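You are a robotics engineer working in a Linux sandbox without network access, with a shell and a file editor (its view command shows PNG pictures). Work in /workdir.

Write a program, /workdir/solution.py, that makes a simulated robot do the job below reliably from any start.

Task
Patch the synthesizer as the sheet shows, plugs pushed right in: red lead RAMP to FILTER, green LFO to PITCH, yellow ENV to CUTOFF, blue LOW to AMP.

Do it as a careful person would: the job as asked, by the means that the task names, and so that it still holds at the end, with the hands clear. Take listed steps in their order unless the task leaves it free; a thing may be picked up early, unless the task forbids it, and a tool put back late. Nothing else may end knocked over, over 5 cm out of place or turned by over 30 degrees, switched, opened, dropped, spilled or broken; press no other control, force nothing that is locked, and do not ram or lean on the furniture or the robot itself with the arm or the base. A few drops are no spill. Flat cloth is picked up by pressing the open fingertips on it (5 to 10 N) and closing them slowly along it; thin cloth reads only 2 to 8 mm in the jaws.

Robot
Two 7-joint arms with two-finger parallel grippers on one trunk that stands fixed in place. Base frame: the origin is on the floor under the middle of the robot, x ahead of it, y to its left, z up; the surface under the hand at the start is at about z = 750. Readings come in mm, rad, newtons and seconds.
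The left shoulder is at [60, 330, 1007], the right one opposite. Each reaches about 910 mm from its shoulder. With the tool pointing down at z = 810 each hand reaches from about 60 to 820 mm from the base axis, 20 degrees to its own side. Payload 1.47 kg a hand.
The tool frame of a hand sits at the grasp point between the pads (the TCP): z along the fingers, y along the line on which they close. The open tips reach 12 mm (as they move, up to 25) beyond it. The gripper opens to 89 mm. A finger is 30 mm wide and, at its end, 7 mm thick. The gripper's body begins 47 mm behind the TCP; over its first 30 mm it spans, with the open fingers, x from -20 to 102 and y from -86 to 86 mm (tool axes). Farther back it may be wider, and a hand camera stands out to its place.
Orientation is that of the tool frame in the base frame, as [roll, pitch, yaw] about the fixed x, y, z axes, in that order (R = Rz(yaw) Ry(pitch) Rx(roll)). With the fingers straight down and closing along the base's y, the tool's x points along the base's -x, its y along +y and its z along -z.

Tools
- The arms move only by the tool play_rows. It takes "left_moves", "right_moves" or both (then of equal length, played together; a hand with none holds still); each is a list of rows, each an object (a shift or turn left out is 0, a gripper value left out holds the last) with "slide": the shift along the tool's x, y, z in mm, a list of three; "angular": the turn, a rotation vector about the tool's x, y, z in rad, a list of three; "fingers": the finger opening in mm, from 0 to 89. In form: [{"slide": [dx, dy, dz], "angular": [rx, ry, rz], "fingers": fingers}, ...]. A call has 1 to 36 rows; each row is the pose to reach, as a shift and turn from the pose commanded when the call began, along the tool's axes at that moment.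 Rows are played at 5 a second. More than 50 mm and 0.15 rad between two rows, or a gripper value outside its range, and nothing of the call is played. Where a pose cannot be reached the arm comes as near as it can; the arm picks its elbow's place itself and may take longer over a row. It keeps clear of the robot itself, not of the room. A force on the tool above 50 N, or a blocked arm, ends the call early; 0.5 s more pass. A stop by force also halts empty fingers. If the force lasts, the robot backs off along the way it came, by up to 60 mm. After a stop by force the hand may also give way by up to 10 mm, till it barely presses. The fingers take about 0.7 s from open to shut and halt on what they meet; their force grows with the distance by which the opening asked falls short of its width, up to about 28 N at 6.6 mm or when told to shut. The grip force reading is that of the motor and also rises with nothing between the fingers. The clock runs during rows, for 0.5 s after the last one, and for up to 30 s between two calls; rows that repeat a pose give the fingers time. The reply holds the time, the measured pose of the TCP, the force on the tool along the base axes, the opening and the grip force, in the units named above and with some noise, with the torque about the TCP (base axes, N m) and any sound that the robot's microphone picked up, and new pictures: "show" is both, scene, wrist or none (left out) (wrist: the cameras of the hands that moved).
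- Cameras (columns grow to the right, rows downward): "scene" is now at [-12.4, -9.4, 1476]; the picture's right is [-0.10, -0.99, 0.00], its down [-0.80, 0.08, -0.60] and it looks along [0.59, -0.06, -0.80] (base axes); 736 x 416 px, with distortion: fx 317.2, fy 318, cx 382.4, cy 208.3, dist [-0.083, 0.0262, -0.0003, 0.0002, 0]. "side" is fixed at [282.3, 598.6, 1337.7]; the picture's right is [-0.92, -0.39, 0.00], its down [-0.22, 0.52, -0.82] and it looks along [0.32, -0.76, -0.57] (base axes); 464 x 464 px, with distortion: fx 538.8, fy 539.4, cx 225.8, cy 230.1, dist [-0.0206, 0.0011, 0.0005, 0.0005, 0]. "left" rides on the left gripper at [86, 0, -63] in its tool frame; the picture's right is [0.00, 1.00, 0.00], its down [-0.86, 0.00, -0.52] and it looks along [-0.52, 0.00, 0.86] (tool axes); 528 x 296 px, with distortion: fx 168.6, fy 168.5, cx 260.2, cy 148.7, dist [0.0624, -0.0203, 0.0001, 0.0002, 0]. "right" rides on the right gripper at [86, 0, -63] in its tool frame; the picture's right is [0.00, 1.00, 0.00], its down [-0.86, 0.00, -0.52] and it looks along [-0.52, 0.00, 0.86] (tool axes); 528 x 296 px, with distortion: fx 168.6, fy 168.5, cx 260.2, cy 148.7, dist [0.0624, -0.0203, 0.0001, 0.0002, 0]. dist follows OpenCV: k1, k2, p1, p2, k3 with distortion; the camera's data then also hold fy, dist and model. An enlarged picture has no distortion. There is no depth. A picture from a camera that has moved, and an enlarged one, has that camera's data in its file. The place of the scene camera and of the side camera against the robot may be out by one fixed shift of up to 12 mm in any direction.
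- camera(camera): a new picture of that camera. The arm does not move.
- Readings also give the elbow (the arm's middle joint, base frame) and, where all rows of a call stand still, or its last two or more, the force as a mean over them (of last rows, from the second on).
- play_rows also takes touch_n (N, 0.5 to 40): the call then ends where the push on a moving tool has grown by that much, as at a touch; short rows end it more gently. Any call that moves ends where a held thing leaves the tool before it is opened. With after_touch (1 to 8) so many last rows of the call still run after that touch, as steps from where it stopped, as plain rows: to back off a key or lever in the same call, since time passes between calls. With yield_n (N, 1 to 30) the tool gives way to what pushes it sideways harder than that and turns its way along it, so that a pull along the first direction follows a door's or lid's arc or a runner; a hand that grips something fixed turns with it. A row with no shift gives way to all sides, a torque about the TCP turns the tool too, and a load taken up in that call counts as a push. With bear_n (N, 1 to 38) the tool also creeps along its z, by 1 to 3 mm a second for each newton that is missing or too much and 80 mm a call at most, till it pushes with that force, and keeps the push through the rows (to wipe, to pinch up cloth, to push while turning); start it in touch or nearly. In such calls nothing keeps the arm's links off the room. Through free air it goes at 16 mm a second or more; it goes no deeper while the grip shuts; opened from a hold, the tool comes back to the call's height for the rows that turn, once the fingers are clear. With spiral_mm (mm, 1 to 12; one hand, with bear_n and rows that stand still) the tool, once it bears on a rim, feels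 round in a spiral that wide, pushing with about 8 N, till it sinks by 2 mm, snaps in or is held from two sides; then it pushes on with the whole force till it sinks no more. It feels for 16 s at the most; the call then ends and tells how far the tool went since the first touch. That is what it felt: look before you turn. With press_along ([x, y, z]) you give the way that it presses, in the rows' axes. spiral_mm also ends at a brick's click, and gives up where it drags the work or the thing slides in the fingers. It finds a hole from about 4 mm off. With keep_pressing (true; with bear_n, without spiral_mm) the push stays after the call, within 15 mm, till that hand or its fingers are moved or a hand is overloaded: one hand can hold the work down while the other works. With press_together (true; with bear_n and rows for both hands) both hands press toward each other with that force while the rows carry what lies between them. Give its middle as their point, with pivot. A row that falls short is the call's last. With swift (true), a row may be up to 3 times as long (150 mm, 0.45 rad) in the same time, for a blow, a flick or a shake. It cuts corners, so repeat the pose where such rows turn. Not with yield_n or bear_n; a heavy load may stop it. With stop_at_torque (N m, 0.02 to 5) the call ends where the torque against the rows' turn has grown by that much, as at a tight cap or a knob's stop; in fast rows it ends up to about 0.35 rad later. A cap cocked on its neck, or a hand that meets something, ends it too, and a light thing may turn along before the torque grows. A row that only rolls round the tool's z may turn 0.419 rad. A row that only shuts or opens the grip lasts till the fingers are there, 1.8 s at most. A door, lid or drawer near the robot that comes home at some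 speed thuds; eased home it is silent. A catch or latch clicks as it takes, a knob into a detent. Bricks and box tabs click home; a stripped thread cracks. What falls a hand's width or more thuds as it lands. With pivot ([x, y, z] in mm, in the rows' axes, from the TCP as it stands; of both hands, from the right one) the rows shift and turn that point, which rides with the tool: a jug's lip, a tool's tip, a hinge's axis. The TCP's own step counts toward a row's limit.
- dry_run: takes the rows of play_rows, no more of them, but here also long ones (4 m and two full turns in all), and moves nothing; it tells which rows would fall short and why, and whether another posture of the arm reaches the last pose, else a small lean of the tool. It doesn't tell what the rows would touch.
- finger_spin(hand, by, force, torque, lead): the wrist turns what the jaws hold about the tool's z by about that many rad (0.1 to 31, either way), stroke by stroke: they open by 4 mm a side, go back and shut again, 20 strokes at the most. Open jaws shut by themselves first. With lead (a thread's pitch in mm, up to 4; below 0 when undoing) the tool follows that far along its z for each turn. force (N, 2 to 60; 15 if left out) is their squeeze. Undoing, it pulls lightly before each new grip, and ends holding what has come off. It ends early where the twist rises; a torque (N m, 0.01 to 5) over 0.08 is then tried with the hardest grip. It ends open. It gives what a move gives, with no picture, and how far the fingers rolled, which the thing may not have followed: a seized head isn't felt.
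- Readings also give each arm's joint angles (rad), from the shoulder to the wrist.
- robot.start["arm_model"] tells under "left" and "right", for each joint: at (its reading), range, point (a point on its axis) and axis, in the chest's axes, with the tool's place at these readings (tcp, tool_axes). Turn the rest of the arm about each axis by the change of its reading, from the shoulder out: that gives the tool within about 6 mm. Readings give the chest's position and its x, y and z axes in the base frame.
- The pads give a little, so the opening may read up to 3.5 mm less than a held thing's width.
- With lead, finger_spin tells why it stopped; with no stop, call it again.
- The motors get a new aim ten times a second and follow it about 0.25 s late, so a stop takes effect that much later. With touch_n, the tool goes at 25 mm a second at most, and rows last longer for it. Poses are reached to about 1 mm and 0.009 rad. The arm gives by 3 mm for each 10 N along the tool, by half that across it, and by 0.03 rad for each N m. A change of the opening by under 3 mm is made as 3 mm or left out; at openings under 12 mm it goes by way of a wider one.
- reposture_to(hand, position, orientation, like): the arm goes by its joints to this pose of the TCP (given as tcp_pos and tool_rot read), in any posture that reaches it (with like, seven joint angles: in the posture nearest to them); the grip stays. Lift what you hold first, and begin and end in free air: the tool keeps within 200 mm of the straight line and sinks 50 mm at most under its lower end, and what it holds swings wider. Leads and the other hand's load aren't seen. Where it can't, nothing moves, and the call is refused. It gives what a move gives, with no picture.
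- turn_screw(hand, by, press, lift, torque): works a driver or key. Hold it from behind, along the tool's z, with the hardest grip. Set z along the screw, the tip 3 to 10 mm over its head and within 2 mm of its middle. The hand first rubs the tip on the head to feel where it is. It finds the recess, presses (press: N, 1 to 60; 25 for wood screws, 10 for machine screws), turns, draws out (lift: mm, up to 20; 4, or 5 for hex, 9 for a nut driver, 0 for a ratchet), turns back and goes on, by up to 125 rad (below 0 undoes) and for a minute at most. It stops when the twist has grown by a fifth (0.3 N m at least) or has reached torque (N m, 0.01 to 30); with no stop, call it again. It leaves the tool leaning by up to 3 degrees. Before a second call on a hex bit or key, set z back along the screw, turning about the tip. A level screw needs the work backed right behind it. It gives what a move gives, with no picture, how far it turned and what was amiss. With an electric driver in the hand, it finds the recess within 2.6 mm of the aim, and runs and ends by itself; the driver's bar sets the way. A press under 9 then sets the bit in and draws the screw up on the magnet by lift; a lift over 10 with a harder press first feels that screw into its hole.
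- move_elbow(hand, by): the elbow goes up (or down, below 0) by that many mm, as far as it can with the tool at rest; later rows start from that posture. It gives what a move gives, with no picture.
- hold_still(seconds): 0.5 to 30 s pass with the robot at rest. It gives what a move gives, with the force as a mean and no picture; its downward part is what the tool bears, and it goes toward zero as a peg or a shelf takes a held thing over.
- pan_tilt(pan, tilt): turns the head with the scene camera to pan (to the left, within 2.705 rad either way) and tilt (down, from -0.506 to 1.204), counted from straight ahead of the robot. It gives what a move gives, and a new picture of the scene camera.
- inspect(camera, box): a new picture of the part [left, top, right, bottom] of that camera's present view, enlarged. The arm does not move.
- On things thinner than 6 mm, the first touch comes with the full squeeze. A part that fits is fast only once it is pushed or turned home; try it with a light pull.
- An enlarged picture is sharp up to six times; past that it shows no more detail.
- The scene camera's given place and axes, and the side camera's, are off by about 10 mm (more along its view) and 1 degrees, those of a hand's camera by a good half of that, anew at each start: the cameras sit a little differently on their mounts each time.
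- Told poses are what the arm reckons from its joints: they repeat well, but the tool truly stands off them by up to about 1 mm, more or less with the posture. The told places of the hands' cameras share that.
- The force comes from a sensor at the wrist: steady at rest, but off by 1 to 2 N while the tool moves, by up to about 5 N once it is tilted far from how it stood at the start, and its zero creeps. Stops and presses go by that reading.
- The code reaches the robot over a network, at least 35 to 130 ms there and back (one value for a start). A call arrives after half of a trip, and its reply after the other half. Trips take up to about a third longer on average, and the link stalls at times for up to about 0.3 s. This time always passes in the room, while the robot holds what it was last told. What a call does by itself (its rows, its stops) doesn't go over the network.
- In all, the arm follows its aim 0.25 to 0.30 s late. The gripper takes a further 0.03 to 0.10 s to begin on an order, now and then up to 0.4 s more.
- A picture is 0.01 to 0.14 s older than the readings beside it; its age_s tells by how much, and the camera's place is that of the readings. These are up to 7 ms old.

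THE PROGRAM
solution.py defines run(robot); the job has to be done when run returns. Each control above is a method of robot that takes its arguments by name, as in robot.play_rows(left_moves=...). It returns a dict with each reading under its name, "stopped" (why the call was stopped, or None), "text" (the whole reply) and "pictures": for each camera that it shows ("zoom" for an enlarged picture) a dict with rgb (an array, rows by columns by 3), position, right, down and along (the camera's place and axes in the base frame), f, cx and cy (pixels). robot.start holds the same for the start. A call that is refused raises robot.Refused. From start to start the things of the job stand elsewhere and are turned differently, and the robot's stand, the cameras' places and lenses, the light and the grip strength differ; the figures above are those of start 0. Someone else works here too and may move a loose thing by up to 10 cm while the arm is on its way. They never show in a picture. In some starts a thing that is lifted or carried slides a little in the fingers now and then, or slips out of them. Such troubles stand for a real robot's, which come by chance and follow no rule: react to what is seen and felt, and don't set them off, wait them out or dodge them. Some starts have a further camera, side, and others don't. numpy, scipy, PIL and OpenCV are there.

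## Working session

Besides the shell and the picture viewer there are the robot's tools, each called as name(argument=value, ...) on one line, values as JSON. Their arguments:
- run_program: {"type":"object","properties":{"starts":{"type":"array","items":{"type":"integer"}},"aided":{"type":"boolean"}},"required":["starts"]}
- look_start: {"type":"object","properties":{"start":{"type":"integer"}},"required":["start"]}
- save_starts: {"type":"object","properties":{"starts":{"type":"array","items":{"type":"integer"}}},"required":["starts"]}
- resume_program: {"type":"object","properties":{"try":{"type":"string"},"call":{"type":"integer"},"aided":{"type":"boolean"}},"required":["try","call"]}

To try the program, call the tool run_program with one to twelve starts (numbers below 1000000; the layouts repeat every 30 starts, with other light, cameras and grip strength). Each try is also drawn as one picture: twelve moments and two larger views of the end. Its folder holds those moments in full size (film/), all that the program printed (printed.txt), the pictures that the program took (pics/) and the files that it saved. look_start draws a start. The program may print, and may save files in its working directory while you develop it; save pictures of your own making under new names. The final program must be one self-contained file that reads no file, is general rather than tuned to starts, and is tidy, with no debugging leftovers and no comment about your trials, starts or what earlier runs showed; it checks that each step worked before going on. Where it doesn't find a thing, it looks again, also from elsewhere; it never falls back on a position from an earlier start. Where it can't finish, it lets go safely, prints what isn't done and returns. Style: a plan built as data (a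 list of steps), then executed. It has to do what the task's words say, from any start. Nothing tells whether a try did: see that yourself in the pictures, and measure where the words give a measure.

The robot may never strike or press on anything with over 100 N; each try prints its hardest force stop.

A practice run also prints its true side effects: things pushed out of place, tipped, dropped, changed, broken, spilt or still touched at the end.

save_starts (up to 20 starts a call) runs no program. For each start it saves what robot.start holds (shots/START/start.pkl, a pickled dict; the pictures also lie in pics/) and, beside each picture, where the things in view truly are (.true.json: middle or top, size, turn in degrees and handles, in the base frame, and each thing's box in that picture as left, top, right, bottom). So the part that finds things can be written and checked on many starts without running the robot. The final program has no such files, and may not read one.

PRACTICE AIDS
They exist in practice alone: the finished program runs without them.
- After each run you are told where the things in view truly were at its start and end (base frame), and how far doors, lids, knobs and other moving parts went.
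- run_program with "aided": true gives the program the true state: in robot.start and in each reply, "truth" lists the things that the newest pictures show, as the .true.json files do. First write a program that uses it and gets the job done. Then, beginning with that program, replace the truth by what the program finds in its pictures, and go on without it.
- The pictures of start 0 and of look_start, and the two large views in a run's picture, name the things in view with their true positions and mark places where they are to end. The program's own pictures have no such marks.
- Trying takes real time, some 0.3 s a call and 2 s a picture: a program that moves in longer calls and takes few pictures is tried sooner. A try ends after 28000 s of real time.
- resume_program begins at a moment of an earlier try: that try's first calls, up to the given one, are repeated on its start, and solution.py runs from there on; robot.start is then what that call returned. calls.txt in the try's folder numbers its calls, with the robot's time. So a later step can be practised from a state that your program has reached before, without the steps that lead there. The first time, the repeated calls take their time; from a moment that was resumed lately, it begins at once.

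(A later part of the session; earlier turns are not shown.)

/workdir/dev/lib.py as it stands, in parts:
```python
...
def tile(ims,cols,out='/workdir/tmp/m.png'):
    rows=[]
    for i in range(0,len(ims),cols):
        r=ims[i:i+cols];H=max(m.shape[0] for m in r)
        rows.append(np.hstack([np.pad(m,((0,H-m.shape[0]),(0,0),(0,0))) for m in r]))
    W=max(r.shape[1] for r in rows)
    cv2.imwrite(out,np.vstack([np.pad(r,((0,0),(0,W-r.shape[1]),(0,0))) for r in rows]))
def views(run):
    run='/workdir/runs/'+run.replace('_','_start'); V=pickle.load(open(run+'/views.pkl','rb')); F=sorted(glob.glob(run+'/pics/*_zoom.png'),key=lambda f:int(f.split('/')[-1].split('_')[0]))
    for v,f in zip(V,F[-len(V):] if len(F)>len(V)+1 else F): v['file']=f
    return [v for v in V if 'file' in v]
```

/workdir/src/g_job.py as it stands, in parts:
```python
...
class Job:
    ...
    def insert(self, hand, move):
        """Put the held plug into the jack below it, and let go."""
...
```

```bash
cd /workdir; cat src/z_dev.py; cat dev/mk.sh; cat tmp/o.sh; cat tmp/v.py; cat tmp/x_peck.py; cat dev/mock.py; cat dev/lib.py
```

```text
# ---- development hooks
import pickle as _pickle, time as _time, traceback as _tb
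np.set_printoptions(precision=1, suppress=True, linewidth=220)
_S = dict(n=0, out=None, calls=None, views=[], job=None, tag='', truth=[])
def _say(*a):
    if _S['out'] is None: _S['out'] = open('out.txt', 'w')
    j = _S['job']; print(f"[{_S['n']} {j.link.now['time'] if j else 0:.0f}]", *a, file=_S['out'], flush=True)
_call = Link.call
def _logged(self, name, **k):
    if _S['calls'] is None: _S['calls'] = open('calls.log', 'w')
    _S['n'] += 1
    try: r = _call(self, name, **k)
    except Refusal as e:
        _S['n'] -= 1; _say('REFUSED', str(e)[:160]); raise
    h = k.get('hand') or ('left' if 'left_moves' in k else 'right' if 'right_moves' in k else None)
    if 'truth' in r and r.get('pictures'): _S['truth'] = r['truth']
    line = f"{_S['n']} {r.get('time')} {_S['tag']} {name} "
    if h: line += f"{h[0]} {r[h+'_tcp_pos']} F{r[h+'_wrist_force']} op {r[h+'_opening']} {r[h+'_grasp_force']} q{np.round(r[h+'_joint angles'],1)} {({a:b for a,b in k.items() if a in ('touch_n','bear_n')}) or ''} {r.get('heard') or ''} {(r['stopped'] or '')[:110]} {[v for a,v in r.items() if 'since the' in a] or ''}"
    print(line, file=_S['calls'], flush=True)
    if h and (r.get('heard') or (r['stopped'] and 'as much as was asked' not in r['stopped'])): _say('  *', line[len(str(_S['n'])):].replace('stopped in row', 'row')[:260])
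    return r
Link.call = _logged
_look = Camera.look
def _looked(self, points=None):
    v = _look(self, points); j = _S['job']; v.n = _S['n']
    _S['views'].append(dict(n=_S['n'], tag=_S['tag'], cam=self.name, fix=self.fix.copy(), truth=_S['truth'], pose=self.hand.pose if self.hand else None,
                            held=tuple(self.hand.held) if self.hand and self.hand.held else None, panel=(j.bench.panel.pose, j.bench.panel.z)))
    _pickle.dump(_S['views'], open('views.pkl', 'wb')); return v
Camera.look = _looked
def _err(plug, colour):
    ts = [t for t in _S['truth'] if t['name'] == colour + ' plug']
    if not ts: return ''
    c = plug.shoulder + 6.5 * plug.tail; t = min(ts, key=lambda t: dist(t['centre'], c)); a = heading((t['yaw'] - 90) * DEG)
    d = c - t['centre']
    if t['tilt'] < 30: return f"err {d} tilt {t['tilt']}/{np.arccos(plug.tail[2])/DEG:.0f}"
    return f"err along/across/z {np.array([d@a, d@np.cross(UP,a), d[2]])} yaw {wrap(azimuth_of(plug.tail)-azimuth_of(a))/DEG:.0f} slope {90-t['tilt']}/{np.arcsin(plug.tail[2])/DEG:.0f}"
def _hook(owner, name, after=None, before=None):
    f = getattr(owner, name)
    def g(j, *a, **k):
        tag = _S['tag']; _S['tag'] = name
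        if owner is Job: _S['job'] = j
        try:
            if before: before(j, *a)
            r = f(j, *a, **k)
            if after: after(j, r, *a)
            return r
        finally: _S['tag'] = tag
    setattr(owner, name, g)
def _snap(j, *a):
    if DEV_PICS: j.scene.look(around(j.bench.panel.to_base([-80, 0, 60]), 200, 380)); _say('  pic', _S['tag'])
def _perr(j):
    t = [t for t in _S['truth'] if t['name'] == 'patch synthesizer']; p = j.bench.panel
    return f"perr {p.to_base([1,0,0])[:2]-t[0]['centre'][:2]} {p.yaw/DEG-t[0]['yaw']-90:.1f}" if t else ''
def _surveyed(j, r):
    b = j.bench
    if _S.get('last') != _S['n']: _say('survey', b.panel.pose * [1, 1, 57.3], len(b.seated), ' '.join(f'{c[0]}{p.shoulder[0]:.0f},{p.shoulder[1]:.0f},{azimuth_of(p.tail)/DEG:.0f}' for c, ps in b.loose.items() for p in ps))
    _S['last'] = _S['n']
_hook(Job, 'let_go'); _hook(Job, 'survey', _surveyed)
_hook(Job, 'calibrate', lambda j, r: _say('calibrated', j.bench.panel.pose * [1, 1, 57.3], round(j.bench.panel.z, 1), [c.fix * [1, 1, 1, 57, 57, 57] for c in [j.scene] + [h.camera for h in j.hands]]))
_hook(Panel, 'calibrate', lambda p, r, s: _say('  cal', round(r, 2), [len(x[1]) for x in s]))
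_hook(Job, 'plug_in', before=lambda j, *a: (_say('== ', *a), _S.update(colour=a[0])))
_hook(Job, 'pick_up'); _hook(Job, 'sweep', lambda j, r, *a: _say('  sweep')); _hook(Job, 'aim')
_hook(Job, 'best_grasp', lambda j, g, *a: _say(f"  grasp {g.hand.side} lean {g.grip.lean/DEG:.0f} {(round(g.grip.roll/DEG, 0), *g.grip[2:])} cost {g.cost:.1f} {'' if g.direct else 'RELOC'}", g.plug.shoulder, g.plug.tail * 10, _err(g.plug, a[2].colour)))
_hook(Job, 'close_on', lambda j, r, h, p, g: _say('  shut', h.read('opening'), h.read('grasp_force'), _err(p, _S['colour']), 'dz', (middle(h.plug) - middle(p))))
_hook(Job, 'check_hold', lambda j, r, h, c: _say('  hold', _err(h.plug, c)))
_hook(Panel, 'see_jack', lambda p, r, v, jack: v.camera.hand and _say('  jack', None if r is None else r - p.to_base(JACKS[jack])))
_hook(Job, 'raise_lead', lambda j, r, h, f: _say('  raised', f, 'CAUGHT' if r else '', h.pose[0]))
_hook(Job, 'lift_case', lambda j, r, h: _say('  case lifted', h.read('opening'), h.read('wrist_force')))
_hook(Job, 'lay_out', lambda j, r, *a: _say('  laid', r))
_hook(Job, 'carry', lambda j, r, h, *a: (_say('  carried az', round(azimuth_of(h.pose[1][:, 2]) / DEG), h.joints), h.camera.look()))
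_hook(Job, 'put_down', lambda j, r, h, *a: _say('  put down', h.pose[0]))
_hook(Job, 'insert', lambda j, r, *a: _say('  inserted'))
_print = print
def print(*a, **k):
    if 'file' not in k: _say('!!', *a)
    _print(*a, **k)
DEV_PICS = True
#!/bin/bash
cd /workdir; cat src/a_head.py src/b_arm.py src/c_view.py src/d_panel.py src/e_plugs.py src/f_bench.py src/g_job.py "$@" > solution.py; python3 -m py_compile solution.py; wc -l solution.py
#!/bin/bash
# short log of a run
for r in "$@"; do echo "#### $r"; grep -v "  cal \|  hold \|survey\|  raised 4.0  \|inserted\|calibrated" /workdir/runs/${r/_/_start}/out.txt | python3 -c "
import sys,re
o=''
for l in sys.stdin:
    m=re.match(r'\[(\d+) (\d+)\] +(.*)',l)
    if not m: continue
    n,t,s=m.groups()
    if s.startswith('=='): o+='\n'+n+' '+' '.join(s.split()[1:3])
    elif s.startswith('grasp'): g=re.match(r'grasp (.)\w+ lean (\S+) \((.*?)\) cost (\S+) (RELOC)? *\[ *(\S+) +(\S+)',s); last=f' {g[1]} L{g[2]}'+('' if g[3]=='0.0, 28, 6.0' else ' '+g[3])+f' c{g[4]} {g[5] or \"\"}({float(g[6]):.0f},{float(g[7]):.0f})'
    elif s.startswith('shut'): o+=last+' F'+s.split()[2]
    elif s.startswith('laid'): o+=' lay('+','.join(str(round(float(x))) for x in re.findall(r'-?[\d.]+',s)[:2])+')'
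    elif s.startswith('carried'): o+=' az'+s.split()[2]
    elif s.startswith('jack'): o+=' J?' if 'None' in s else ' J'
    elif s.startswith('*') and 'bear_n' in s: z=re.search(r', ([\d.]+)\] F',s)[1]; o+=f' [{n}: {z} '+('snap' if 'snap ' in s else 'NO '+s.split('hand):')[-1][:24])+']'
    else: o+=' | '+n+' '+s[:150]
print(o.strip())"; done
import sys; sys.path.insert(0,'/workdir/dev')
from lib import *
# usage: v.py cols scale run:n,n,tag ...
cols,sc=int(sys.argv[1]),float(sys.argv[2]); ims=[]
for a in sys.argv[3:]:
    run,sel=a.split(':'); V=views(run)
    for v in V:
        ok=False
        for s in sel.split(','):
            if s==str(v['n']) or s==v['tag'] or s==v['tag']+'.'+v['cam']: ok=True
            if '-' in s and int(s.split('-')[0])<=v['n']<=int(s.split('-')[1]): ok=True
        if ok:
            im=cv2.imread(v['file']); k=sc*528/im.shape[1]; im=cv2.resize(im,(int(528*sc),int(296*sc)),interpolation=cv2.INTER_AREA if k<1 else cv2.INTER_CUBIC)
            cv2.putText(im,f"{a.split(':')[0][4:]}:{v['n']} {v['tag']}",(3,13),0,.45,(0,255,255)); ims.append(im)
tile(ims,cols)

def run(robot):
    link=Link(robot)
    side=[s for s in SIDES if robot.start[s+'_opening']<20][0]
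    class H(Hand):
        def __init__(s): s.link,s.side,s.held=link,side,None
    h=H(); pos,rot=h.pose; seat=pos-110*UP; f=unit(rot[:,2]*[1,1,0]); g=np.cross(UP,f); B=np.array([f,g,UP])
    def tilt():
        r=link.call('camera',camera=side); ts=[t for t in r['truth'] if 'plug' in t['name']]; t=min(ts,key=lambda t:dist(t['centre'],h.pose[0])); return t['tilt'],((t['centre']-h.pose[0])@h.pose[1]).round(1)
    def st(*a): print(*a,(B@(h.pose[0]-seat)).round(1),round(link.now['time']),(link.last['stopped'] or '')[25:60],link.last.get('heard') or '',(B@(h.read('wrist_force')-F0)).round(1),tilt())
    F0=h.read('wrist_force'); R0=rot; S0=seat; C=pos+rot@[0,0,22]-110*UP
    for extra in (0,12,-4,0):
        R=turn(R0[:,1]*extra*DEG); rot=R@rot; seat=C+R@(seat-C)
        h.slide(seat+45*UP,rot); st('== extra',extra)
        for a in (0,9,-9):
            top=seat+35*UP+a*f
            h.slide(top,rot); h.slide(top-14*UP,rot,step=0.8,touch=3.0)
            h.play([{}]*3,bear_n=4,spiral_mm=7,press_along=(-UP@rot).tolist()); st(' spiral',a)
            if h.pose[0][2]-seat[2]<26.5: break
            h.slide(h.pose[0]*[1,1,0]+UP*top[2],rot,step=4.)
        else: continue
        off=(h.pose[0]-seat)@f
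        h.slide(h.pose[0]-0.8*off*f,rot,step=1.); st(' straight')
        h.play([{}]*3,bear_n=25,spiral_mm=1,press_along=(-UP@rot).tolist()); st(' push')
        h.slide(h.pose[0]+40*UP,rot,step=2.,touch=20); st(' out')
import os; os.environ['OMP_NUM_THREADS']='1'; os.environ['OPENBLAS_NUM_THREADS']='1'
import sys; sys.path.insert(0,'/workdir/dev')
from lib import *
PARTS=['a_head.py','b_arm.py','c_view.py','d_panel.py','e_plugs.py','f_bench.py','g_job.py']
def trial(n):
    G=build(PARTS); globals().update({k:v for k,v in G.items() if k!='run'})
    S=pickle.load(open(f'/workdir/shots/{n}/start.pkl','rb'))
    T=[t for f in glob.glob(f'/workdir/shots/{n}/pics/*.true.json') for t in json.load(open(f))['things']]
    sy=[t for t in T if t['name']=='patch synthesizer']
    if not sy: return f'{n} no synth'
    pose=np.array([*sy[0]['centre'][:2],(sy[0]['yaw']+90)*DEG]); loose={}
    for c in COLOURS:
        ts={tuple(t['centre']):t for t in T if t['name']==c+' plug'}.values()
        loose[c]=[Plug(np.array([*t['centre'][:2],757.])-6.5*heading((t['yaw']-90)*DEG),heading((t['yaw']-90)*DEG)) for t in ts]
        if not loose[c]: loose[c]=[Plug(np.array([pose[0]-60,pose[1]+(230 if c in('red','green') else -230)+k,757.]),heading(0)) for k in (0,42)]
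    out=[f'== {n} {pose*[1,1,57]}']
    class Robot:
        class Refused(Exception): pass
        def __init__(s):
            s.start=S; s.arm={h:Arm(S,h) for h in SIDES}; s.q={h:np.array(S[h+'_joint angles']) for h in SIDES}; s.op={h:89 for h in SIDES}
        def reply(s,**k):
            r=dict(stopped=None,**k)
            for h in SIDES:
                p,R,_,_=s.arm[h].forward(s.q[h]); r.update({h+'_tcp_pos':p[0],h+'_tool_rot':Rot.from_matrix(R[0]).as_euler('xyz'),h+'_joint angles':s.q[h],h+'_opening':s.op[h]})
            return r
        def reposture_to(s,hand,position,orientation,like):
            d=np.abs(np.array(like)-s.q[hand]).max()
            s.q[hand]=np.array(like); out[-1]+=f' ~{d:.1f}'; return s.reply()
        def play_rows(s,left_moves=None,right_moves=None,**k):
            h='left' if left_moves else 'right'; p,R,_,_=s.arm[h].forward(s.q[h]); rows=left_moves or right_moves; assert len(rows)<=36
            for r in rows:
                if 'fingers' in r: s.op[h]=r['fingers'] or 14
            for r in rows[::-4][::-1]:
                if 'slide' in r:
                    q,ok=s.arm[h].solve(p+R[0]@r['slide'],R@turn(r.get('angular',[0,0,0])),s.q[h][None],8)
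                    if ok[0]: s.q[h]=q[0]
                    else: out[-1]+=' SHORT'; break
            return s.reply(**({'heard':'snap'} if 'bear_n' in k else {}))
    def calibrate(j):
        j.bench.panel.pose=pose; j.bench.corner=pose[:2]-(335,540); j.ready=True; j.bench.sheet=(np.array([max(pose[0]+185,max(p.shoulder[0] for ps in loose.values() for p in ps)+60),pose[1]-150,750]),turn([0,27*DEG,0])); j.bench.loose=loose
    def survey(j):
        for h in j.hands: j.park(h)
        j.bench.cords={c:np.vstack([spine(p,np.arange(-30,200,8)) for p in ps]) for c,ps in loose.items() if ps}
    Job.calibrate,Job.survey=calibrate,survey; Job.check_hold=lambda *a:None; Job.aim=lambda j,h,m:(*pose_for(h.held,j.bench.socket(m.jack),h.pose[1][:,1]),m.jack=='AMP'); Camera.look=lambda *a:None
    G['Silhouette']=lambda *a:None; G['spot_plugs']=lambda *a:[]; G['measure_plug']=lambda s,g,b:g
    def hook(name,after):
        f=getattr(Job,name)
        def g(j,*a): r=f(j,*a); after(j,r,*a); return r
        setattr(Job,name,g)
    def picked(j,g,m): out.append(f'  {m.jack:6} {g.hand.side[0]} {g.plug.shoulder[:2].round()} {azimuth_of(g.plug.tail)/DEG:.0f} lean {g.grip.lean/DEG:.0f} {g.grip[2:] if g.grip[2:]!=(28,6) else ""} c{g.cost:.1f}{"" if g.direct else " RELOC"}')
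    def laid(j,tip,h,m):
        c,jack,_=m; out[-1]+=f' top{azimuth_of(h.pose[1][:,0])/DEG:.0f}'
        d=j.bench.socket(jack).shoulder-tip; u=unit(d*[1,1,0]); loose[c]=[Plug(tip+70*u,u)]; out[-1]+=f' lay {azimuth_of(-d)/DEG%360:.0f}/{np.hypot(*d[:2]):.0f}'
    def carried(j,r,h,*a): out[-1]+=f' az {azimuth_of(h.pose[1][:,2])/DEG:.0f}'
    pd=Job.put_down
    def put(j,h,m):
        c=m.colour; held=h.held; pd(j,h,m); h.held=held; p=h.plug; h.held=None; loose[c]=[Plug(np.array([*p.shoulder[:2],757]),p.tail)]+loose[c]
    Job.put_down=put
    hook('pick_up',picked); hook('lay_out',laid); hook('carry',carried)
    G['print']=lambda s:out.append('  !! '+s)
    t=time.time(); G['run'](Robot()); out[-1]+=f' {time.time()-t:.0f}s'
    return '\n'.join(out)
if __name__=='__main__':
    from multiprocessing import Pool
    with Pool(2) as p:
        for r in p.imap(trial,[int(a) for a in sys.argv[1:]]): print(r,flush=True)
import sys,json,glob,pickle,cv2,numpy as np,time
np.set_printoptions(precision=2,suppress=True,linewidth=200)
def build(parts):
    g={}; exec(compile(''.join(open('/workdir/src/'+p).read() for p in parts),'sol','exec'),g); return g
class Cam:
    def __init__(s,name): s.name=name; s.fix=np.zeros(6); s.doubt=np.array([10,10,30,.0175,.0175,.0175])*(1 if name=='scene' else .6)
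def load(f):
    d=json.load(open(f[:-4]+'.json')); d['rgb']=cv2.imread(f)[...,::-1].copy(); return d
def draw(G,im,view,plug,col=(255,255,255),k=1):
    s=G['Silhouette'].__new__(G['Silhouette']); s.view=view
    side,back=s.bearings(plug); along,radius,angle=G['OUTLINE'].T[:,:,None]
    P=plug.shoulder+along*plug.tail+radius*(np.cos(angle)*side+np.sin(angle)*back)
    for p in view.project(np.vstack([P,plug.shoulder-30*plug.tail])): cv2.circle(im,tuple(int(round(c)) for c in ((p+.5)*k-.5)*8),6,col,-1,cv2.LINE_AA,3)
def tile(ims,cols,out='/workdir/tmp/m.png'):
    rows=[]
    for i in range(0,len(ims),cols):
        r=ims[i:i+cols];H=max(m.shape[0] for m in r)
        rows.append(np.hstack([np.pad(m,((0,H-m.shape[0]),(0,0),(0,0))) for m in r]))
    W=max(r.shape[1] for r in rows)
    cv2.imwrite(out,np.vstack([np.pad(r,((0,0),(0,W-r.shape[1]),(0,0))) for r in rows]))
def views(run):
    run='/workdir/runs/'+run.replace('_','_start'); V=pickle.load(open(run+'/views.pkl','rb')); F=sorted(glob.glob(run+'/pics/*_zoom.png'),key=lambda f:int(f.split('/')[-1].split('_')[0]))
    for v,f in zip(V,F[-len(V):] if len(F)>len(V)+1 else F): v['file']=f
    return [v for v in V if 'file' in v]
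```

View /workdir/start0/pics/000_scene.png

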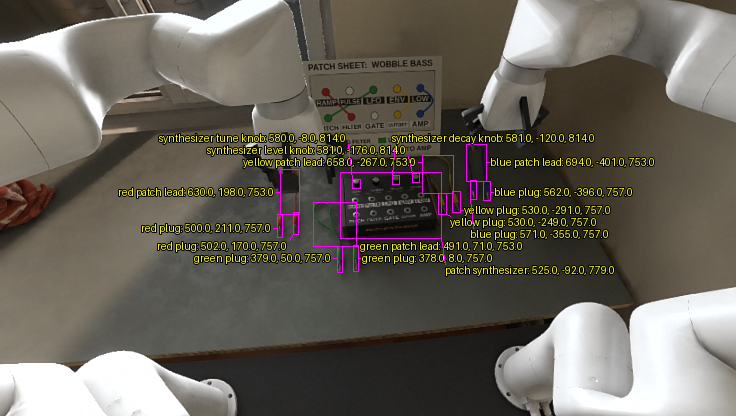

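```bash
cd /workdir; ls runs | tr '\n' ' '; ls runs/014_start29; ls shots | tr '\n' ' '; tmp/o.sh 014_29
```

```text
003_start0 004_start0 005_start0 006_start17 006_start24 006_start7 006_start9 007_start3 007_start9 008_start28 008_start3 008_start39 008_start47 008_start67 008_start69 008_start9 009_start11 009_start14 009_start16 009_start17 009_start18 009_start20 009_start21 009_start27 009_start3 009_start6 010_start18 011_start18 012_start0 012_start11 012_start20 013_start0 013_start11 013_start20 014_start18 014_start21 014_start23 014_start24 014_start29 014_start3 014_start5 014_start6 014_start7 014_start9 015_start5 016_start5 017_start5 calls.log
calls.txt
film
film.png
out.txt
pics
printed.txt
solution.py
views.pkl
0 1 10 11 12 13 14 15 16 17 18 19 2 20 21 22 23 24 25 26 27 28 29 3 4 5 6 7 8 9 #### 014_29
35 red RAMP l L9 c0.0 (539,259) F27.4 lay(402,-51) az-87 J? | 63 REFUSED reposture_to was refused: it found no way there; nothing moved | 69 put down [524.5 199.9 778.5] | 69 !! push a red plug into RAMP: the RAMP jack is not where it was
74 red RAMP r L9 c0.0 (460,1) F28.1 lay(430,-110) az-42 J [105: 830.6 snap]
113 red FILTER l L9 c0.0 (516,-38) F28.2 az18 J [135: 830.5 snap]
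143 green LFO l L15 c1.0 (484,83) F28.3 lay(450,164) az26 J [174: 831.0 snap]
182 green PITCH r L9 c0.9 (515,98) F28.3 az3 J [205: 829.0 snap]
213 yellow ENV r L9 0.0, 20, 6.0 c0.9 (533,-189) F27.9 lay(386,5) az71 J [246: 828.7 snap]
254 yellow CUTOFF l L9 c0.0 (496,-25) F28.0 az33 J [276: 829.1 snap]
285 blue LOW r L9 c0.0 (618,-355) F28.5 lay(382,-40) az78 J [316: 830.1 snap]
324 blue AMP l L9 c0.0 (459,-92) F28.0 az18 J [347: 829.5 snap] | 355 !! The synthesizer is patched.
```

View /workdir/runs/014_start29/film.png

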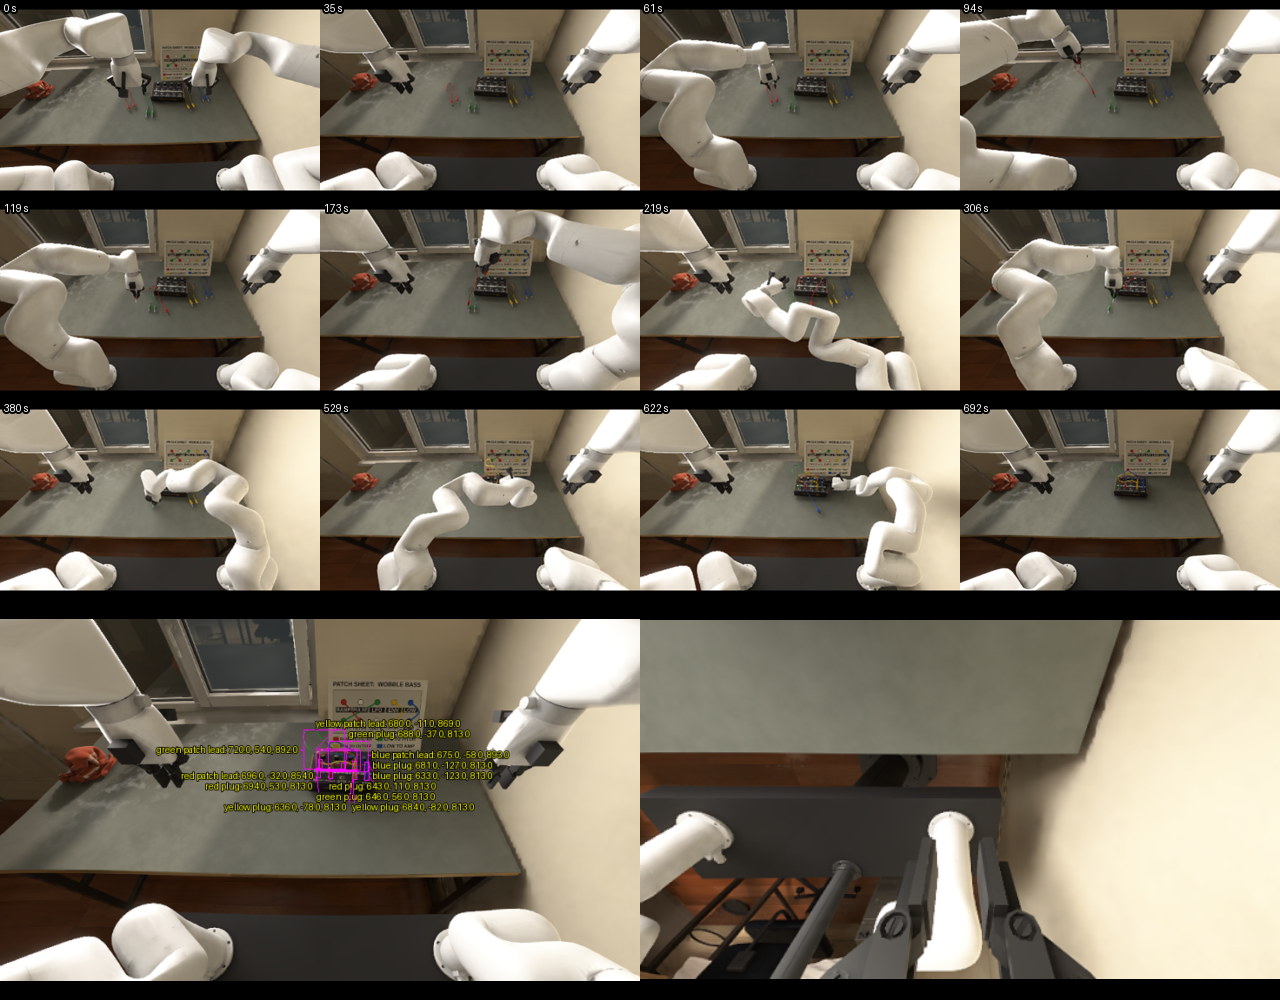

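```bash
cd /workdir; tmp/o.sh 014_3 014_5 014_6 014_7 014_18 014_21 014_23 014_24 | cut -c1-330
```

```text
#### 014_3
| 33 !! calibrate the cameras on the synthesizer's panel: the views of the panel do not agree | 62 !! calibrate the cameras on the synthesizer's panel: the views of the panel do not agree | 91 !! calibrate the cameras on the synthesizer's panel: the views of the panel do not agree | 120 !! calibrate the cameras on the synthesize
#### 014_5
35 red RAMP l L9 c0.0 (487,274) F28.0 lay(566,395) az7 J [66: 824.1 NO  it sank and bears again] J? | 79 put down [524.4 217.5 826.4] | 79 !! push a red plug into RAMP: the RAMP jack is not where it was
84 red RAMP l L9 c0.0 (490,266) F27.7 lay(420,271) az-105 J? | 116 sweep [118: 831.0 snap]
126 red FILTER l L9 c0.0 (504,236) F28.0 | 140 REFUSED reposture_to was refused: it found no way there; nothing moved az30 J? | 151 sweep [153: 831.0 snap]
161 green LFO l L9 c0.5 (491,76) F28.3 | 177 raised 4.0 CAUGHT [514.   83.7 779.5] | 184 case lifted 10.8 [  4.1   4.9 -12.4] lay(448,233) az15 J [207: 830.9 snap]
215 green PITCH r L9 c0.7 (454,146) F27.9 az-1 J? | 240 sweep [242: 835.5 NO  it sank and bears again] J? | 255 sweep [257: 824.9 NO  it sank and bears again] | 260 *  597.3 insert play_rows r [628.0, 115.0, 834.1] F[-1.6, -0.1, 1.1] op 0.0 22.2 q[ 0.9  0.9  0.1  1.6 -2.2  1.3  2.6]   row 3 (right hand): the held  | 261 !! push 
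267 green PITCH | 267 !! push a green plug into PITCH: no green plug is in view and in reach
267 green PITCH | 267 !! push a green plug into PITCH: no green plug is in view and in reach
267 green PITCH | 267 !! push a green plug into PITCH: no green plug is in view and in reach | 267 !! Not done: push a green plug into PITCH; push a yellow plug into ENV; push a yellow plug into CUTOFF; push a blue plug into LOW; push a blue plug in
#### 014_6
35 red RAMP l L9 c0.0 (457,239) F27.2 lay(306,43) az-84 J [66: 830.7 snap]
74 red FILTER l L9 c0.0 (423,55) F27.0 az29 J [96: 831.5 snap]
104 green LFO | 104 !! push a green plug into LFO: no green plug is in view and in reach
104 green LFO | 104 !! push a green plug into LFO: no green plug is in view and in reach
104 green LFO | 104 !! push a green plug into LFO: no green plug is in view and in reach
104 green LFO | 104 !! push a green plug into LFO: no green plug is in view and in reach | 104 !! Not done: push a green plug into LFO; push a green plug into PITCH; push a yellow plug into ENV; push a yellow plug into CUTOFF; push a blue plug i
#### 014_7
35 red RAMP l L9 c0.2 (390,174) F27.8 lay(278,180) az-95 J? | 63 REFUSED reposture_to was refused: it found no way there; nothing moved | 69 put down [520.2 264.5 779.2] | 69 !! push a red plug into RAMP: the RAMP jack is not where it was
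74 red RAMP l L9 c0.0 (491,235) F27.6 lay(278,180) az-95 J [105: 828.5 snap]
113 red FILTER l L15 c0.3 (344,172) F27.7 az25 J [136: 827.3 snap]
144 green LFO l L9 c0.9 (583,184) F28.1 lay(312,148) az25 J [176: 829.3 snap]
184 green PITCH r L15 c1.4 (370,88) F28.3 az3 J | 209 sweep [211: 830.9 snap]
219 yellow ENV l L9 c0.7 (386,-82) F27.8 | 235 raised 4.0 CAUGHT [410.4 -86.9 779.3] | 237 *  472.0 put_down reposture_to l [439.5, -109.9, 891.8] F[0.8, -0.5, -10.8] op 0.0 23.1 q[0.8 0.4 0.1 1.8 0.2 0.9 0.6]  thud stopped (left hand): the  | 237 !! push a yellow plug into ENV: the plug slipped out of the left hand
242 yellow ENV | 248 !! push a yellow plug into ENV: no yellow plug is in view and in reach
253 yellow ENV | 259 !! push a yellow plug into ENV: no yellow plug is in view and in reach
264 yellow ENV | 270 !! push a yellow plug into ENV: no yellow plug is in view and in reach | 275 !! Not done: push a yellow plug into ENV; push a yellow plug into CUTOFF; push a blue plug into LOW; push a blue plug into AMP
#### 014_18
| 33 !! calibrate the cameras on the synthesizer's panel: the views of the panel do not agree
64 red RAMP l L9 c0.0 (436,214) F28.6 | 80 raised 4.0 CAUGHT [458.3 204.  785.3] | 87 case lifted 10.7 [  3.1   5.3 -11.6] lay(324,-15) az-84 J [110: 829.0 snap]
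118 red FILTER l L9 c0.0 (415,34) F27.8 az36 J? | 142 put down [371.   13.9 778.9] | 142 !! push a red plug into FILTER: the FILTER jack is not where it was
147 red FILTER l L9 c0.0 (368,9) F28.1 az36 J? | 172 put down [370.5  14.4 778.4] | 172 !! push a red plug into FILTER: the FILTER jack is not where it was
177 red FILTER l L9 c0.0 (370,2) F28.1 az44 J? | 201 put down [369.6  14.3 777.9] | 201 !! push a red plug into FILTER: the FILTER jack is not where it was
206 red FILTER l L9 c0.0 (372,2) F27.9 az36 J? | 230 put down [370.1  14.8 778.8] | 230 !! push a red plug into FILTER: the FILTER jack is not where it was | 235 !! Not done: push a red plug into FILTER; push a green plug into LFO; push a green plug into PITCH; push a yellow plug into ENV; push a yellow plug in
#### 014_21
35 red RAMP l L9 c0.0 (694,311) F27.9 lay(370,-12) az-83 J? | 63 REFUSED reposture_to was refused: it found no way there; nothing moved | 69 put down [420.3 135.4 780.5] | 69 !! push a red plug into RAMP: the RAMP jack is not where it was
74 red RAMP l L9 c0.0 (403,153) F27.7 lay(370,-12) az-76 J? | 101 REFUSED reposture_to was refused: it found no way there; nothing moved | 107 put down [419.7 135.6 779.6] | 107 !! push a red plug into RAMP: the RAMP jack is not where it was
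112 red RAMP r L9 c0.0 (405,149) F27.9 lay(402,-69) az-23 J [142: 833.2 snap]
149 red FILTER l L15 c0.2 (466,-2) F27.8 az22 J [171: 831.4 snap]
179 green LFO l L9 c0.3 (494,208) F27.7 lay(405,206) az22 J [210: 829.7 snap]
218 green PITCH l L9 c1.6 (514,175) F27.7 | 232 !! push a green plug into PITCH: the hand does not hold the green plug by its barrel
238 green PITCH l L3 c3.5 (514,175) F27.8 | 253 REFUSED reposture_to was refused: it found no way there; nothing moved az22 J? | 264 put down [568.3 262.8 778.1] | 264 !! push a green plug into PITCH: the PITCH jack is not where it was
269 green PITCH l L-25 -10.0, 20, 3.5 c15.5 RELOC(590,174) F28.0 | 289 put down [558.4 255.5 785.1]
294 green PITCH l L9 c2.6 (578,215) F28.1 az14 J [317: 829.4 snap]
325 yellow ENV l L3 c2.4 (498,-154) F27.9 lay(405,160) az7 J? | 358 put down [ 521.4 -199.7  778.5] | 358 !! push a yellow plug into ENV: the ENV jack is not where it was
363 yellow ENV r L9 c0.0 (458,56) F27.8 lay(372,105) az74 J [393: 832.1 snap]
401 yellow CUTOFF | 411 !! push a yellow plug into CUTOFF: the left hand met something on its way
416 yellow CUTOFF | 422 !! push a yellow plug into CUTOFF: the hand's camera does not show the plug where it was seen
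427 yellow CUTOFF | 436 !! push a yellow plug into CUTOFF: the hand's camera does not show the plug where it was seen
441 yellow CUTOFF | 450 !! push a yellow plug into CUTOFF: the hand's camera does not show the plug where it was seen | 455 !! Not done: push a yellow plug into CUTOFF; push a blue plug into LOW; push a blue plug into AMP
#### 014_23
35 red RAMP l L9 c0.0 (647,129) F27.3 lay(315,-98) az-100 J [66: 828.4 snap]
74 red FILTER l L9 c0.0 (430,-96) F28.0 az20 J [96: 828.7 snap]
104 green LFO l L9 c0.6 (463,54) F28.2 lay(419,103) az20 J [135: 828.3 snap]
143 green PITCH | 143 !! push a green plug into PITCH: no green plug is in view and in reach
143 green PITCH | 143 !! push a green plug into PITCH: no green plug is in view and in reach
143 green PITCH | 143 !! push a green plug into PITCH: no green plug is in view and in reach
143 green PITCH | 143 !! push a green plug into PITCH: no green plug is in view and in reach | 143 !! Not done: push a green plug into PITCH; push a yellow plug into ENV; push a yellow plug into CUTOFF; push a blue plug into LOW; push a blue plug in
#### 014_24
35 red RAMP l L9 c0.0 (596,164) F28.4 lay(299,88) az-96 J [66: 824.9 snap]
74 red FILTER r L-25 -10.0, 20, 6.0 c19.3 RELOC(442,-36) F27.9 | 96 put down [357.3  95.  783.2]
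101 red FILTER l L9 c0.0 (374,76) F27.4 | 116 REFUSED reposture_to was refused: it found no way there; nothing moved az24 J [125: 827.5 snap]
133 green LFO l L9 c0.3 (388,-98) F27.7 | 149 raised 4.0 CAUGHT [ 411.5 -103.2  778.2] | 157 case lifted 10.9 [  0.7   1.1 -11.7] lay(426,144) az24 J J? | 193 sweep | 208 put down [ 370.5 -184.9  829.6] | 208 !! push a green plug into LFO: the hand does not hold the green plug by its barrel
213 green LFO l L9 c0.5 (305,-154) F27.6 lay(426,144) az24 J | 246 sweep [248: 825.9 snap]
256 green PITCH l L9 c1.1 (435,141) F27.8 | 271 REFUSED reposture_to was refused: it found no way there; nothing moved az9 J [280: 828.1 snap]
288 yellow ENV r L15 0.0, 20, 6.0 c1.0 (415,-283) F27.6 | 303 !! push a yellow plug into ENV: the hand does not hold the yellow plug by its barrel
309 yellow ENV r L9 c0.1 (429,-322) F27.5 | 325 raised 4.0 CAUGHT [ 452.1 -313.4  836.7] | 332 case lifted 10.9 [  3.9  -6.  -11.3] lay(302,-46) az77 J? | 357 sweep [359: 828.6 snap]
367 yellow CUTOFF | 373 !! push a yellow plug into CUTOFF: the hand's camera does not show the plug where it was seen
378 yellow CUTOFF | 384 !! push a yellow plug into CUTOFF: the hand's camera does not show the plug where it was seen
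389 yellow CUTOFF | 395 !! push a yellow plug into CUTOFF: the hand's camera does not show the plug where it was seen
400 yellow CUTOFF | 406 !! push a yellow plug into CUTOFF: the hand's camera does not show the plug where it was seen | 411 !! Not done: push a yellow plug into CUTOFF; push a blue plug into LOW; push a blue plug into AMP
```

```bash
cd /workdir; python3 - <<'E'
import sys; sys.path.insert(0,'dev')
from lib import *
ims=[]
for r in ['014_5','014_9','014_21','014_24','014_29','014_7']:
    V=[v for v in views(r) if v['tag']=='check_hold' and abs(v['pose'][1][2,2])<0.5]
    for v in V[::max(len(V)//3,1)][:3]:
        im=cv2.imread(v['file']); im=cv2.resize(im,(528,296),interpolation=cv2.INTER_AREA)[:,150:380]; im=cv2.resize(im,None,fx=1.1,fy=1.1); cv2.putText(im,f"{r[4:]}:{v['n']}",(3,13),0,.45,(0,255,255)); ims.append(im)
tile(ims,6)
E
for r in 5 9 21 24 29 7 6 23 18; do echo -n "$r: "; grep " carry play_rows" runs/014_start$r/calls.log | grep -o "F\[[^]]*\]" | awk 'NR%3==0' | tr '\n' ' ' | cut -c1-200; echo; done; grep -h "bear_n" runs/01[567]_start5/calls.txt | head -3 | cut -c1-300; cat runs/016_start5/printed.txt | cut -c1-200 | head -30
```

```text
5: F[0.4, 0.5, -0.6] F[-0.4, 0.4, -0.2] F[-0.4, 0.3, -0.2] F[-1.2, -0.7, -0.3] 

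9: F[0.0, 0.1, 0.0] F[-0.6, -0.8, -0.3] F[-5.7, -2.1, 4.0] F[-0.2, -0.5, 0.0] F[-0.3, -0.1, -0.3] F[0.3, 0.0, -1.5] F[0.4, -0.3, -0.9] 

21: F[0.5, 0.4, 0.7] F[-1.2, -0.3, -0.4] F[0.0, -0.5, -0.1] F[-0.7, -0.3, 1.0] 

24: F[2.5, 1.0, 1.9] F[0.0, 0.2, 0.1] F[2.7, 0.9, 2.0] F[2.2, 1.4, 2.4] F[-0.1, -0.3, 0.2] F[0.8, -1.3, -3.3] 

29: F[-0.2, -0.4, 0.0] F[-0.1, 0.2, 0.1] F[0.3, -0.4, 0.0] F[0.5, -0.8, 0.4] 

7: F[0.3, -0.3, -1.2] F[0.3, -0.7, -0.7] 

6: F[-1.3, 0.1, 0.4] 

23: F[-0.2, 0.1, -0.2] 

18: F[0.2, 0.3, -0.3] F[0.7, -0.2, -0.3] F[0.7, -0.2, -0.1] F[0.5, 0.3, -0.2] 

start (8, array([-17.7,  -0.4,  22.9]))
(0, 0, 3, 8) [ 3.6 -0.1 22.8] 6.3 it sank and bears again, or is held from [-1.8 -2.5  7.2] (7, array([-17.5,   0. ,  23.2]))
(0, 0, 2, 8) [-5.3 -1.6 28.9] 17.4  [-1.4 -4.4  8.5] (7, array([-16.5,  -0.6,  23.7]))
(8, 2, 3, 8) [ 4.3  0.9 22.7] 5.8 it sank and bears again, or is held from [-2.1 -3.5  6.2] (9, array([-17.3,   0.1,  23.5]))
(0, -3, 4, 12) [ 3.1  1.2 21.2] 7.4 it sank and bears again, or is held from [-1.8 -3.2  6.4] (7, array([-15.8,   0.3,  23.6]))
(12, 0, 3, 12) [ 4.9  2.8 27.5] 17.3  [-2.2 -5.4  6. ] (9, array([-16.2,   0. ,  23.1]))
end (8, array([-16.4,   0.8,  24.1]))
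```

View /workdir/tmp/m.png

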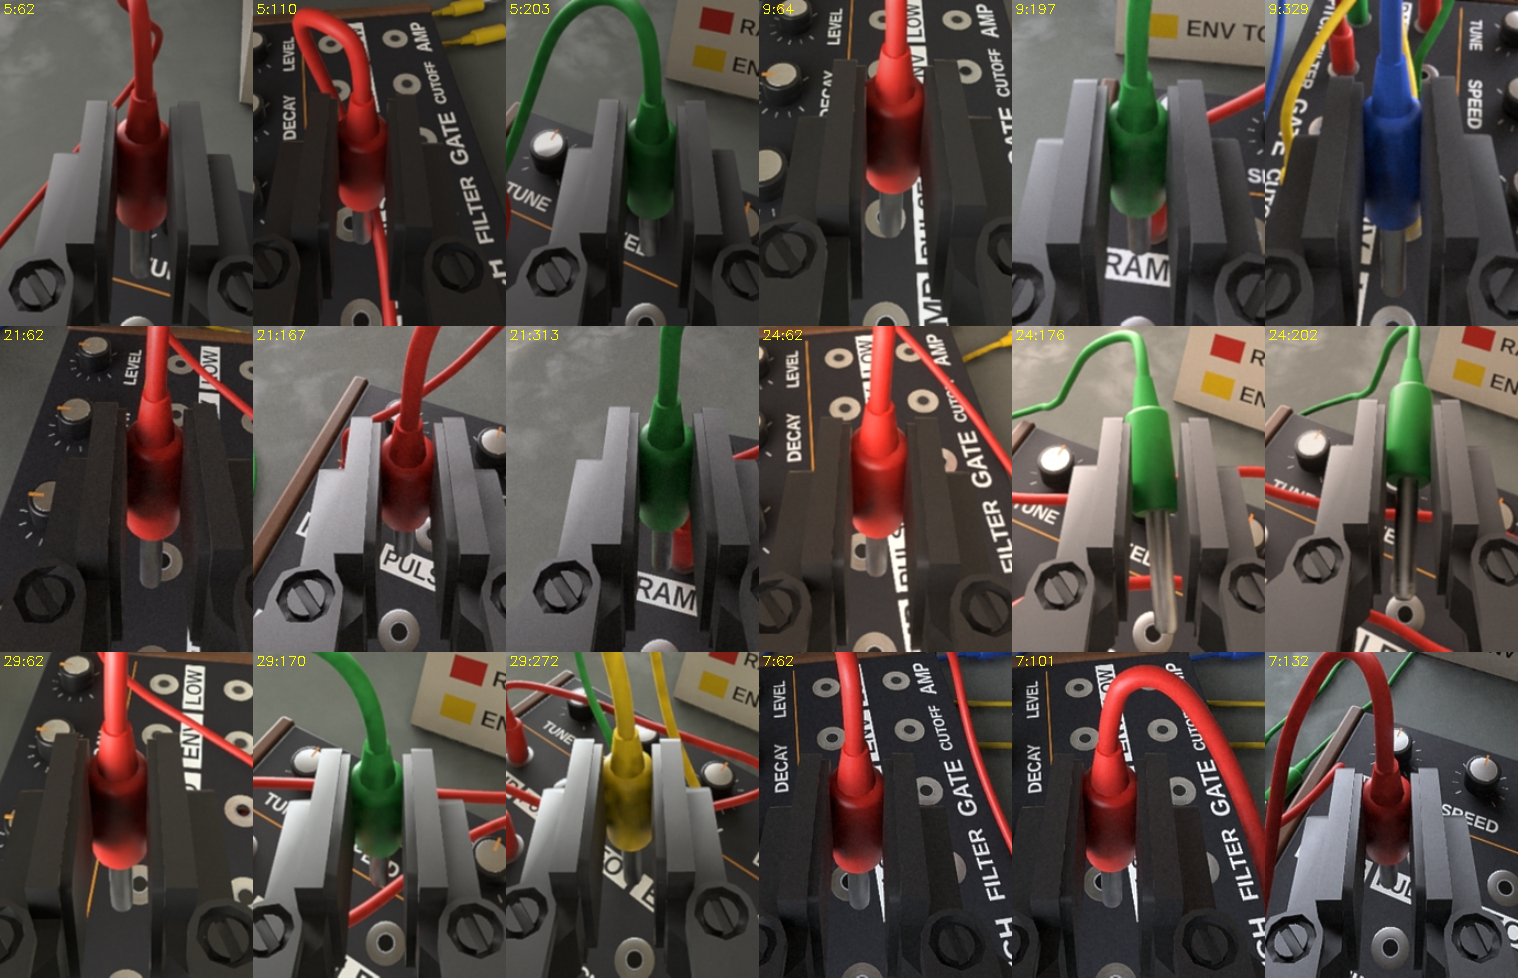

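```bash
cd /workdir; cat runs/017_start5/printed.txt | cut -c1-200 | head -30; grep -h "bear_n" runs/014_start{5,9,24}/calls.log | cut -c1-40,150-420 | head -24
```

```text
== extra 0 [-0.1  0.4 44.9] 122   [ 0.3 -0.3  0. ] (8, array([-17.6,   0. ,  23. ]))
 spiral 0 [ 4.9  1.9 23.5] 133 nd): it sank and bears again, or is  [ 0.3 -0.5  2.1] (8, array([-18.5,   0.5,  22.9]))
 straight [ 3.6  1.4 23.8] 135   [ 4.9 -2.5 -0.4] (7, array([-17.8,   0.5,  23. ]))
 push [ 3.1  0.6 21.5] 152   [-2.8 -0.6  7.5] (6, array([-18.4,  -0.1,  23.6]))
 out [ 3.5  2.8 56.5] 158   [-0.2 -0.5 -0.5] (6, array([-17.8,  -0.3,  24. ]))
== extra 12 [-0.1  0.  44.4] 159   [-0.2  0.   0.2] (7, array([-18.2,   0.1,  24.1]))
 spiral 0 [-5.5  4.8 30.4] 181   [-1.9 -0.2  3.8] (7, array([-18.1,   0.3,  24.1]))
 spiral 9 [ 0.5 -0.6 30.1] 203   [ 0.4 -1.9  4. ] (7, array([-18.1,  -0.2,  24.3]))
 spiral -9 [-5.9  0.7 22.2] 222 nd): it sank and bears again, or is  [0.3 0.3 1.3] (4, array([-18.4,   0.6,  23.4]))
 straight [-4.8  0.5 21.7] 224   [-5.1  1.3  3.7] (3, array([-18.2,   0. ,  23.1]))
 push [-2.8  2.   4.8] 228 nd): it sank and bears again, or is  [-11.2   4.   15.9] (1, array([-16.9,  -0.1,  21.9]))
 out [-6.2  0.2 35.5] 234   [ -0.6  -3.2 -18.2] (6, array([-18.8,  -1.4,  22.8]))
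== extra -4 [ 0.5  0.6 46.7] 235   [ -1.1  -3.  -16.8] (7, array([-27.3,  -2. ,  21.2]))
 spiral 0 [-1.6  4.8 39.5] 256   [ 0.  -2.   4.2] (19, array([-28.6,   0.7,  13. ]))
 spiral 9 [ 8.9  4.9 22.8] 277   [-1.   0.3  3.5] (50, array([-21.7,   0.4,   4.2]))
 straight [ 2.9  5.5 22.9] 280   [ 1.6 -0.1  3.2] (50, array([-21.8,   0.3,   4.1]))
 push [13.   5.3 -7. ] 284 nd): it sank and bears again, or is  [-0.3  0.5  3. ] (87, array([-10.1,   0.7,  -0.5]))
 out [13.2  5.4 34.2] 290   [-0.1  0.1 -0.2] (83, array([-10.2,   0. ,  -0.3]))
== extra 0 [ 0.3 -0.8 44.7] 292   [ 0.3 -0.   0.3] (83, array([-10.7,   0.2,  -0.4]))
 spiral 0 [-6.1 -4.3 -4.5] 317   [-2.1  0.9  5.5] (83, array([-10.5,  -0.1,  -0.3]))
 straight [-2.  -3.5 -3.2] 319   [-5.5  3.1  8.5] (83, array([-9.8,  0.2, -0.4]))
 push [-1.9 -2.8 -2.6] 336   [0.7 0.7 7.3] (82, array([-10.4,  -0.1,  -0.5]))
 out [-3.6 -3.1 33.6] 342   [ 0.2  0.3 -0.2] (82, array([-10.6,   0.4,  -0.9]))
66 143.2 insert play_rows l [665.6, 112.w 5 (left hand): it sank and bears again, or is held from two sides; the commanded pose is now th [[1.7, 5.7, -39.8]]
70 165.0 insert play_rows l [666.7, 112., -1.0]]
118 269.4 insert play_rows l [689.6, 128in row 5 (left hand): it sank and bears again, or is held from two sides; the commanded pose is now th [[0.4, 2.1, -30.3]]
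153 342.1 insert play_rows l [612.4, 59.n row 5 (left hand): it sank and bears again, or is held from two sides; the commanded pose is now th [[-3.4, -0.9, -31.5]]
207 468.8 insert play_rows l [651.3, 13.n row 5 (left hand): it sank and bears again, or is held from two sides; the commanded pose is now th [[-1.9, -1.1, -21.8]]
242 540.3 insert play_rows r [614.2, 115w 5 (right hand): it sank and bears again, or is held from two sides; the commanded pose is now t [[-5.4, 0.8, -29.0]]
246 562.1 insert play_rows r [614.0, 115 -0.6]]
257 592.6 insert play_rows r [626.8, 115w 5 (right hand): it sank and bears again, or is held from two sides; the commanded pose is now t [[9.2, 0.8, -39.3]]
261 614.6 insert play_rows r [628.1, 116 -0.1]]
68 129.3 insert play_rows l [602.7, 186.n row 5 (left hand): it sank and bears again, or is held from two sides; the commanded pose is now th [[2.0, 0.8, -22.0]]
131 246.1 insert play_rows r [528.6, 118 row 5 (right hand): it sank and bears again, or is held from two sides; the commanded pose is now t [[-1.8, -0.6, -24.1]]
170 328.7 insert play_rows l [576.7, 64.n row 5 (left hand): it sank and bears again, or is held from two sides; the commanded pose is now th [[0.2, -0.7, -23.9]]
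201 385.5 insert play_rows r [531.2, 165n row 5 (right hand): it sank and bears again, or is held from two sides; the commanded pose is now t [[-1.2, -0.5, -22.6]]
256 506.3 insert play_rows r [586.8, 10. row 5 (right hand): it sank and bears again, or is held from two sides; the commanded pose is now t [[-0.3, -1.6, -23.9]]
287 563.3 insert play_rows l [527.6, 20.in row 5 (left hand): it sank and bears again, or is held from two sides; the commanded pose is now th [[0.1, -0.2, -22.3]]
326 656.7 insert play_rows r [588.0, -38, -2.5]]
337 695.8 insert play_rows r [594.8, -37-2.8]]
383 803.8 insert play_rows r [597.9, -39-5.0]]
429 902.5 insert play_rows l [575.5, -29in row 5 (left hand): it sank and bears again, or is held from two sides; the commanded pose is now th [[0.9, -0.8, -33.1]]
460 959.0 insert play_rows r [540.8, -42w 5 (right hand): it sank and bears again, or is held from two sides; the commanded pose is now t [[0.4, -6.5, -27.1]]
464 980.7 insert play_rows r [542.4, -45-3.1]]
66 127.1 insert play_rows l [588.7, -9.7row 5 (left hand): it sank and bears again, or is held from two sides; the commanded pose is now th [[0.6, 1.7, -22.7]]
125 233.0 insert play_rows l [519.6, -86 row 5 (left hand): it sank and bears again, or is held from two sides; the commanded pose is now th [[-1.0, -0.7, -21.3]]
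180 359.5 insert play_rows l [569.4, -12.7, -2.2]]
```

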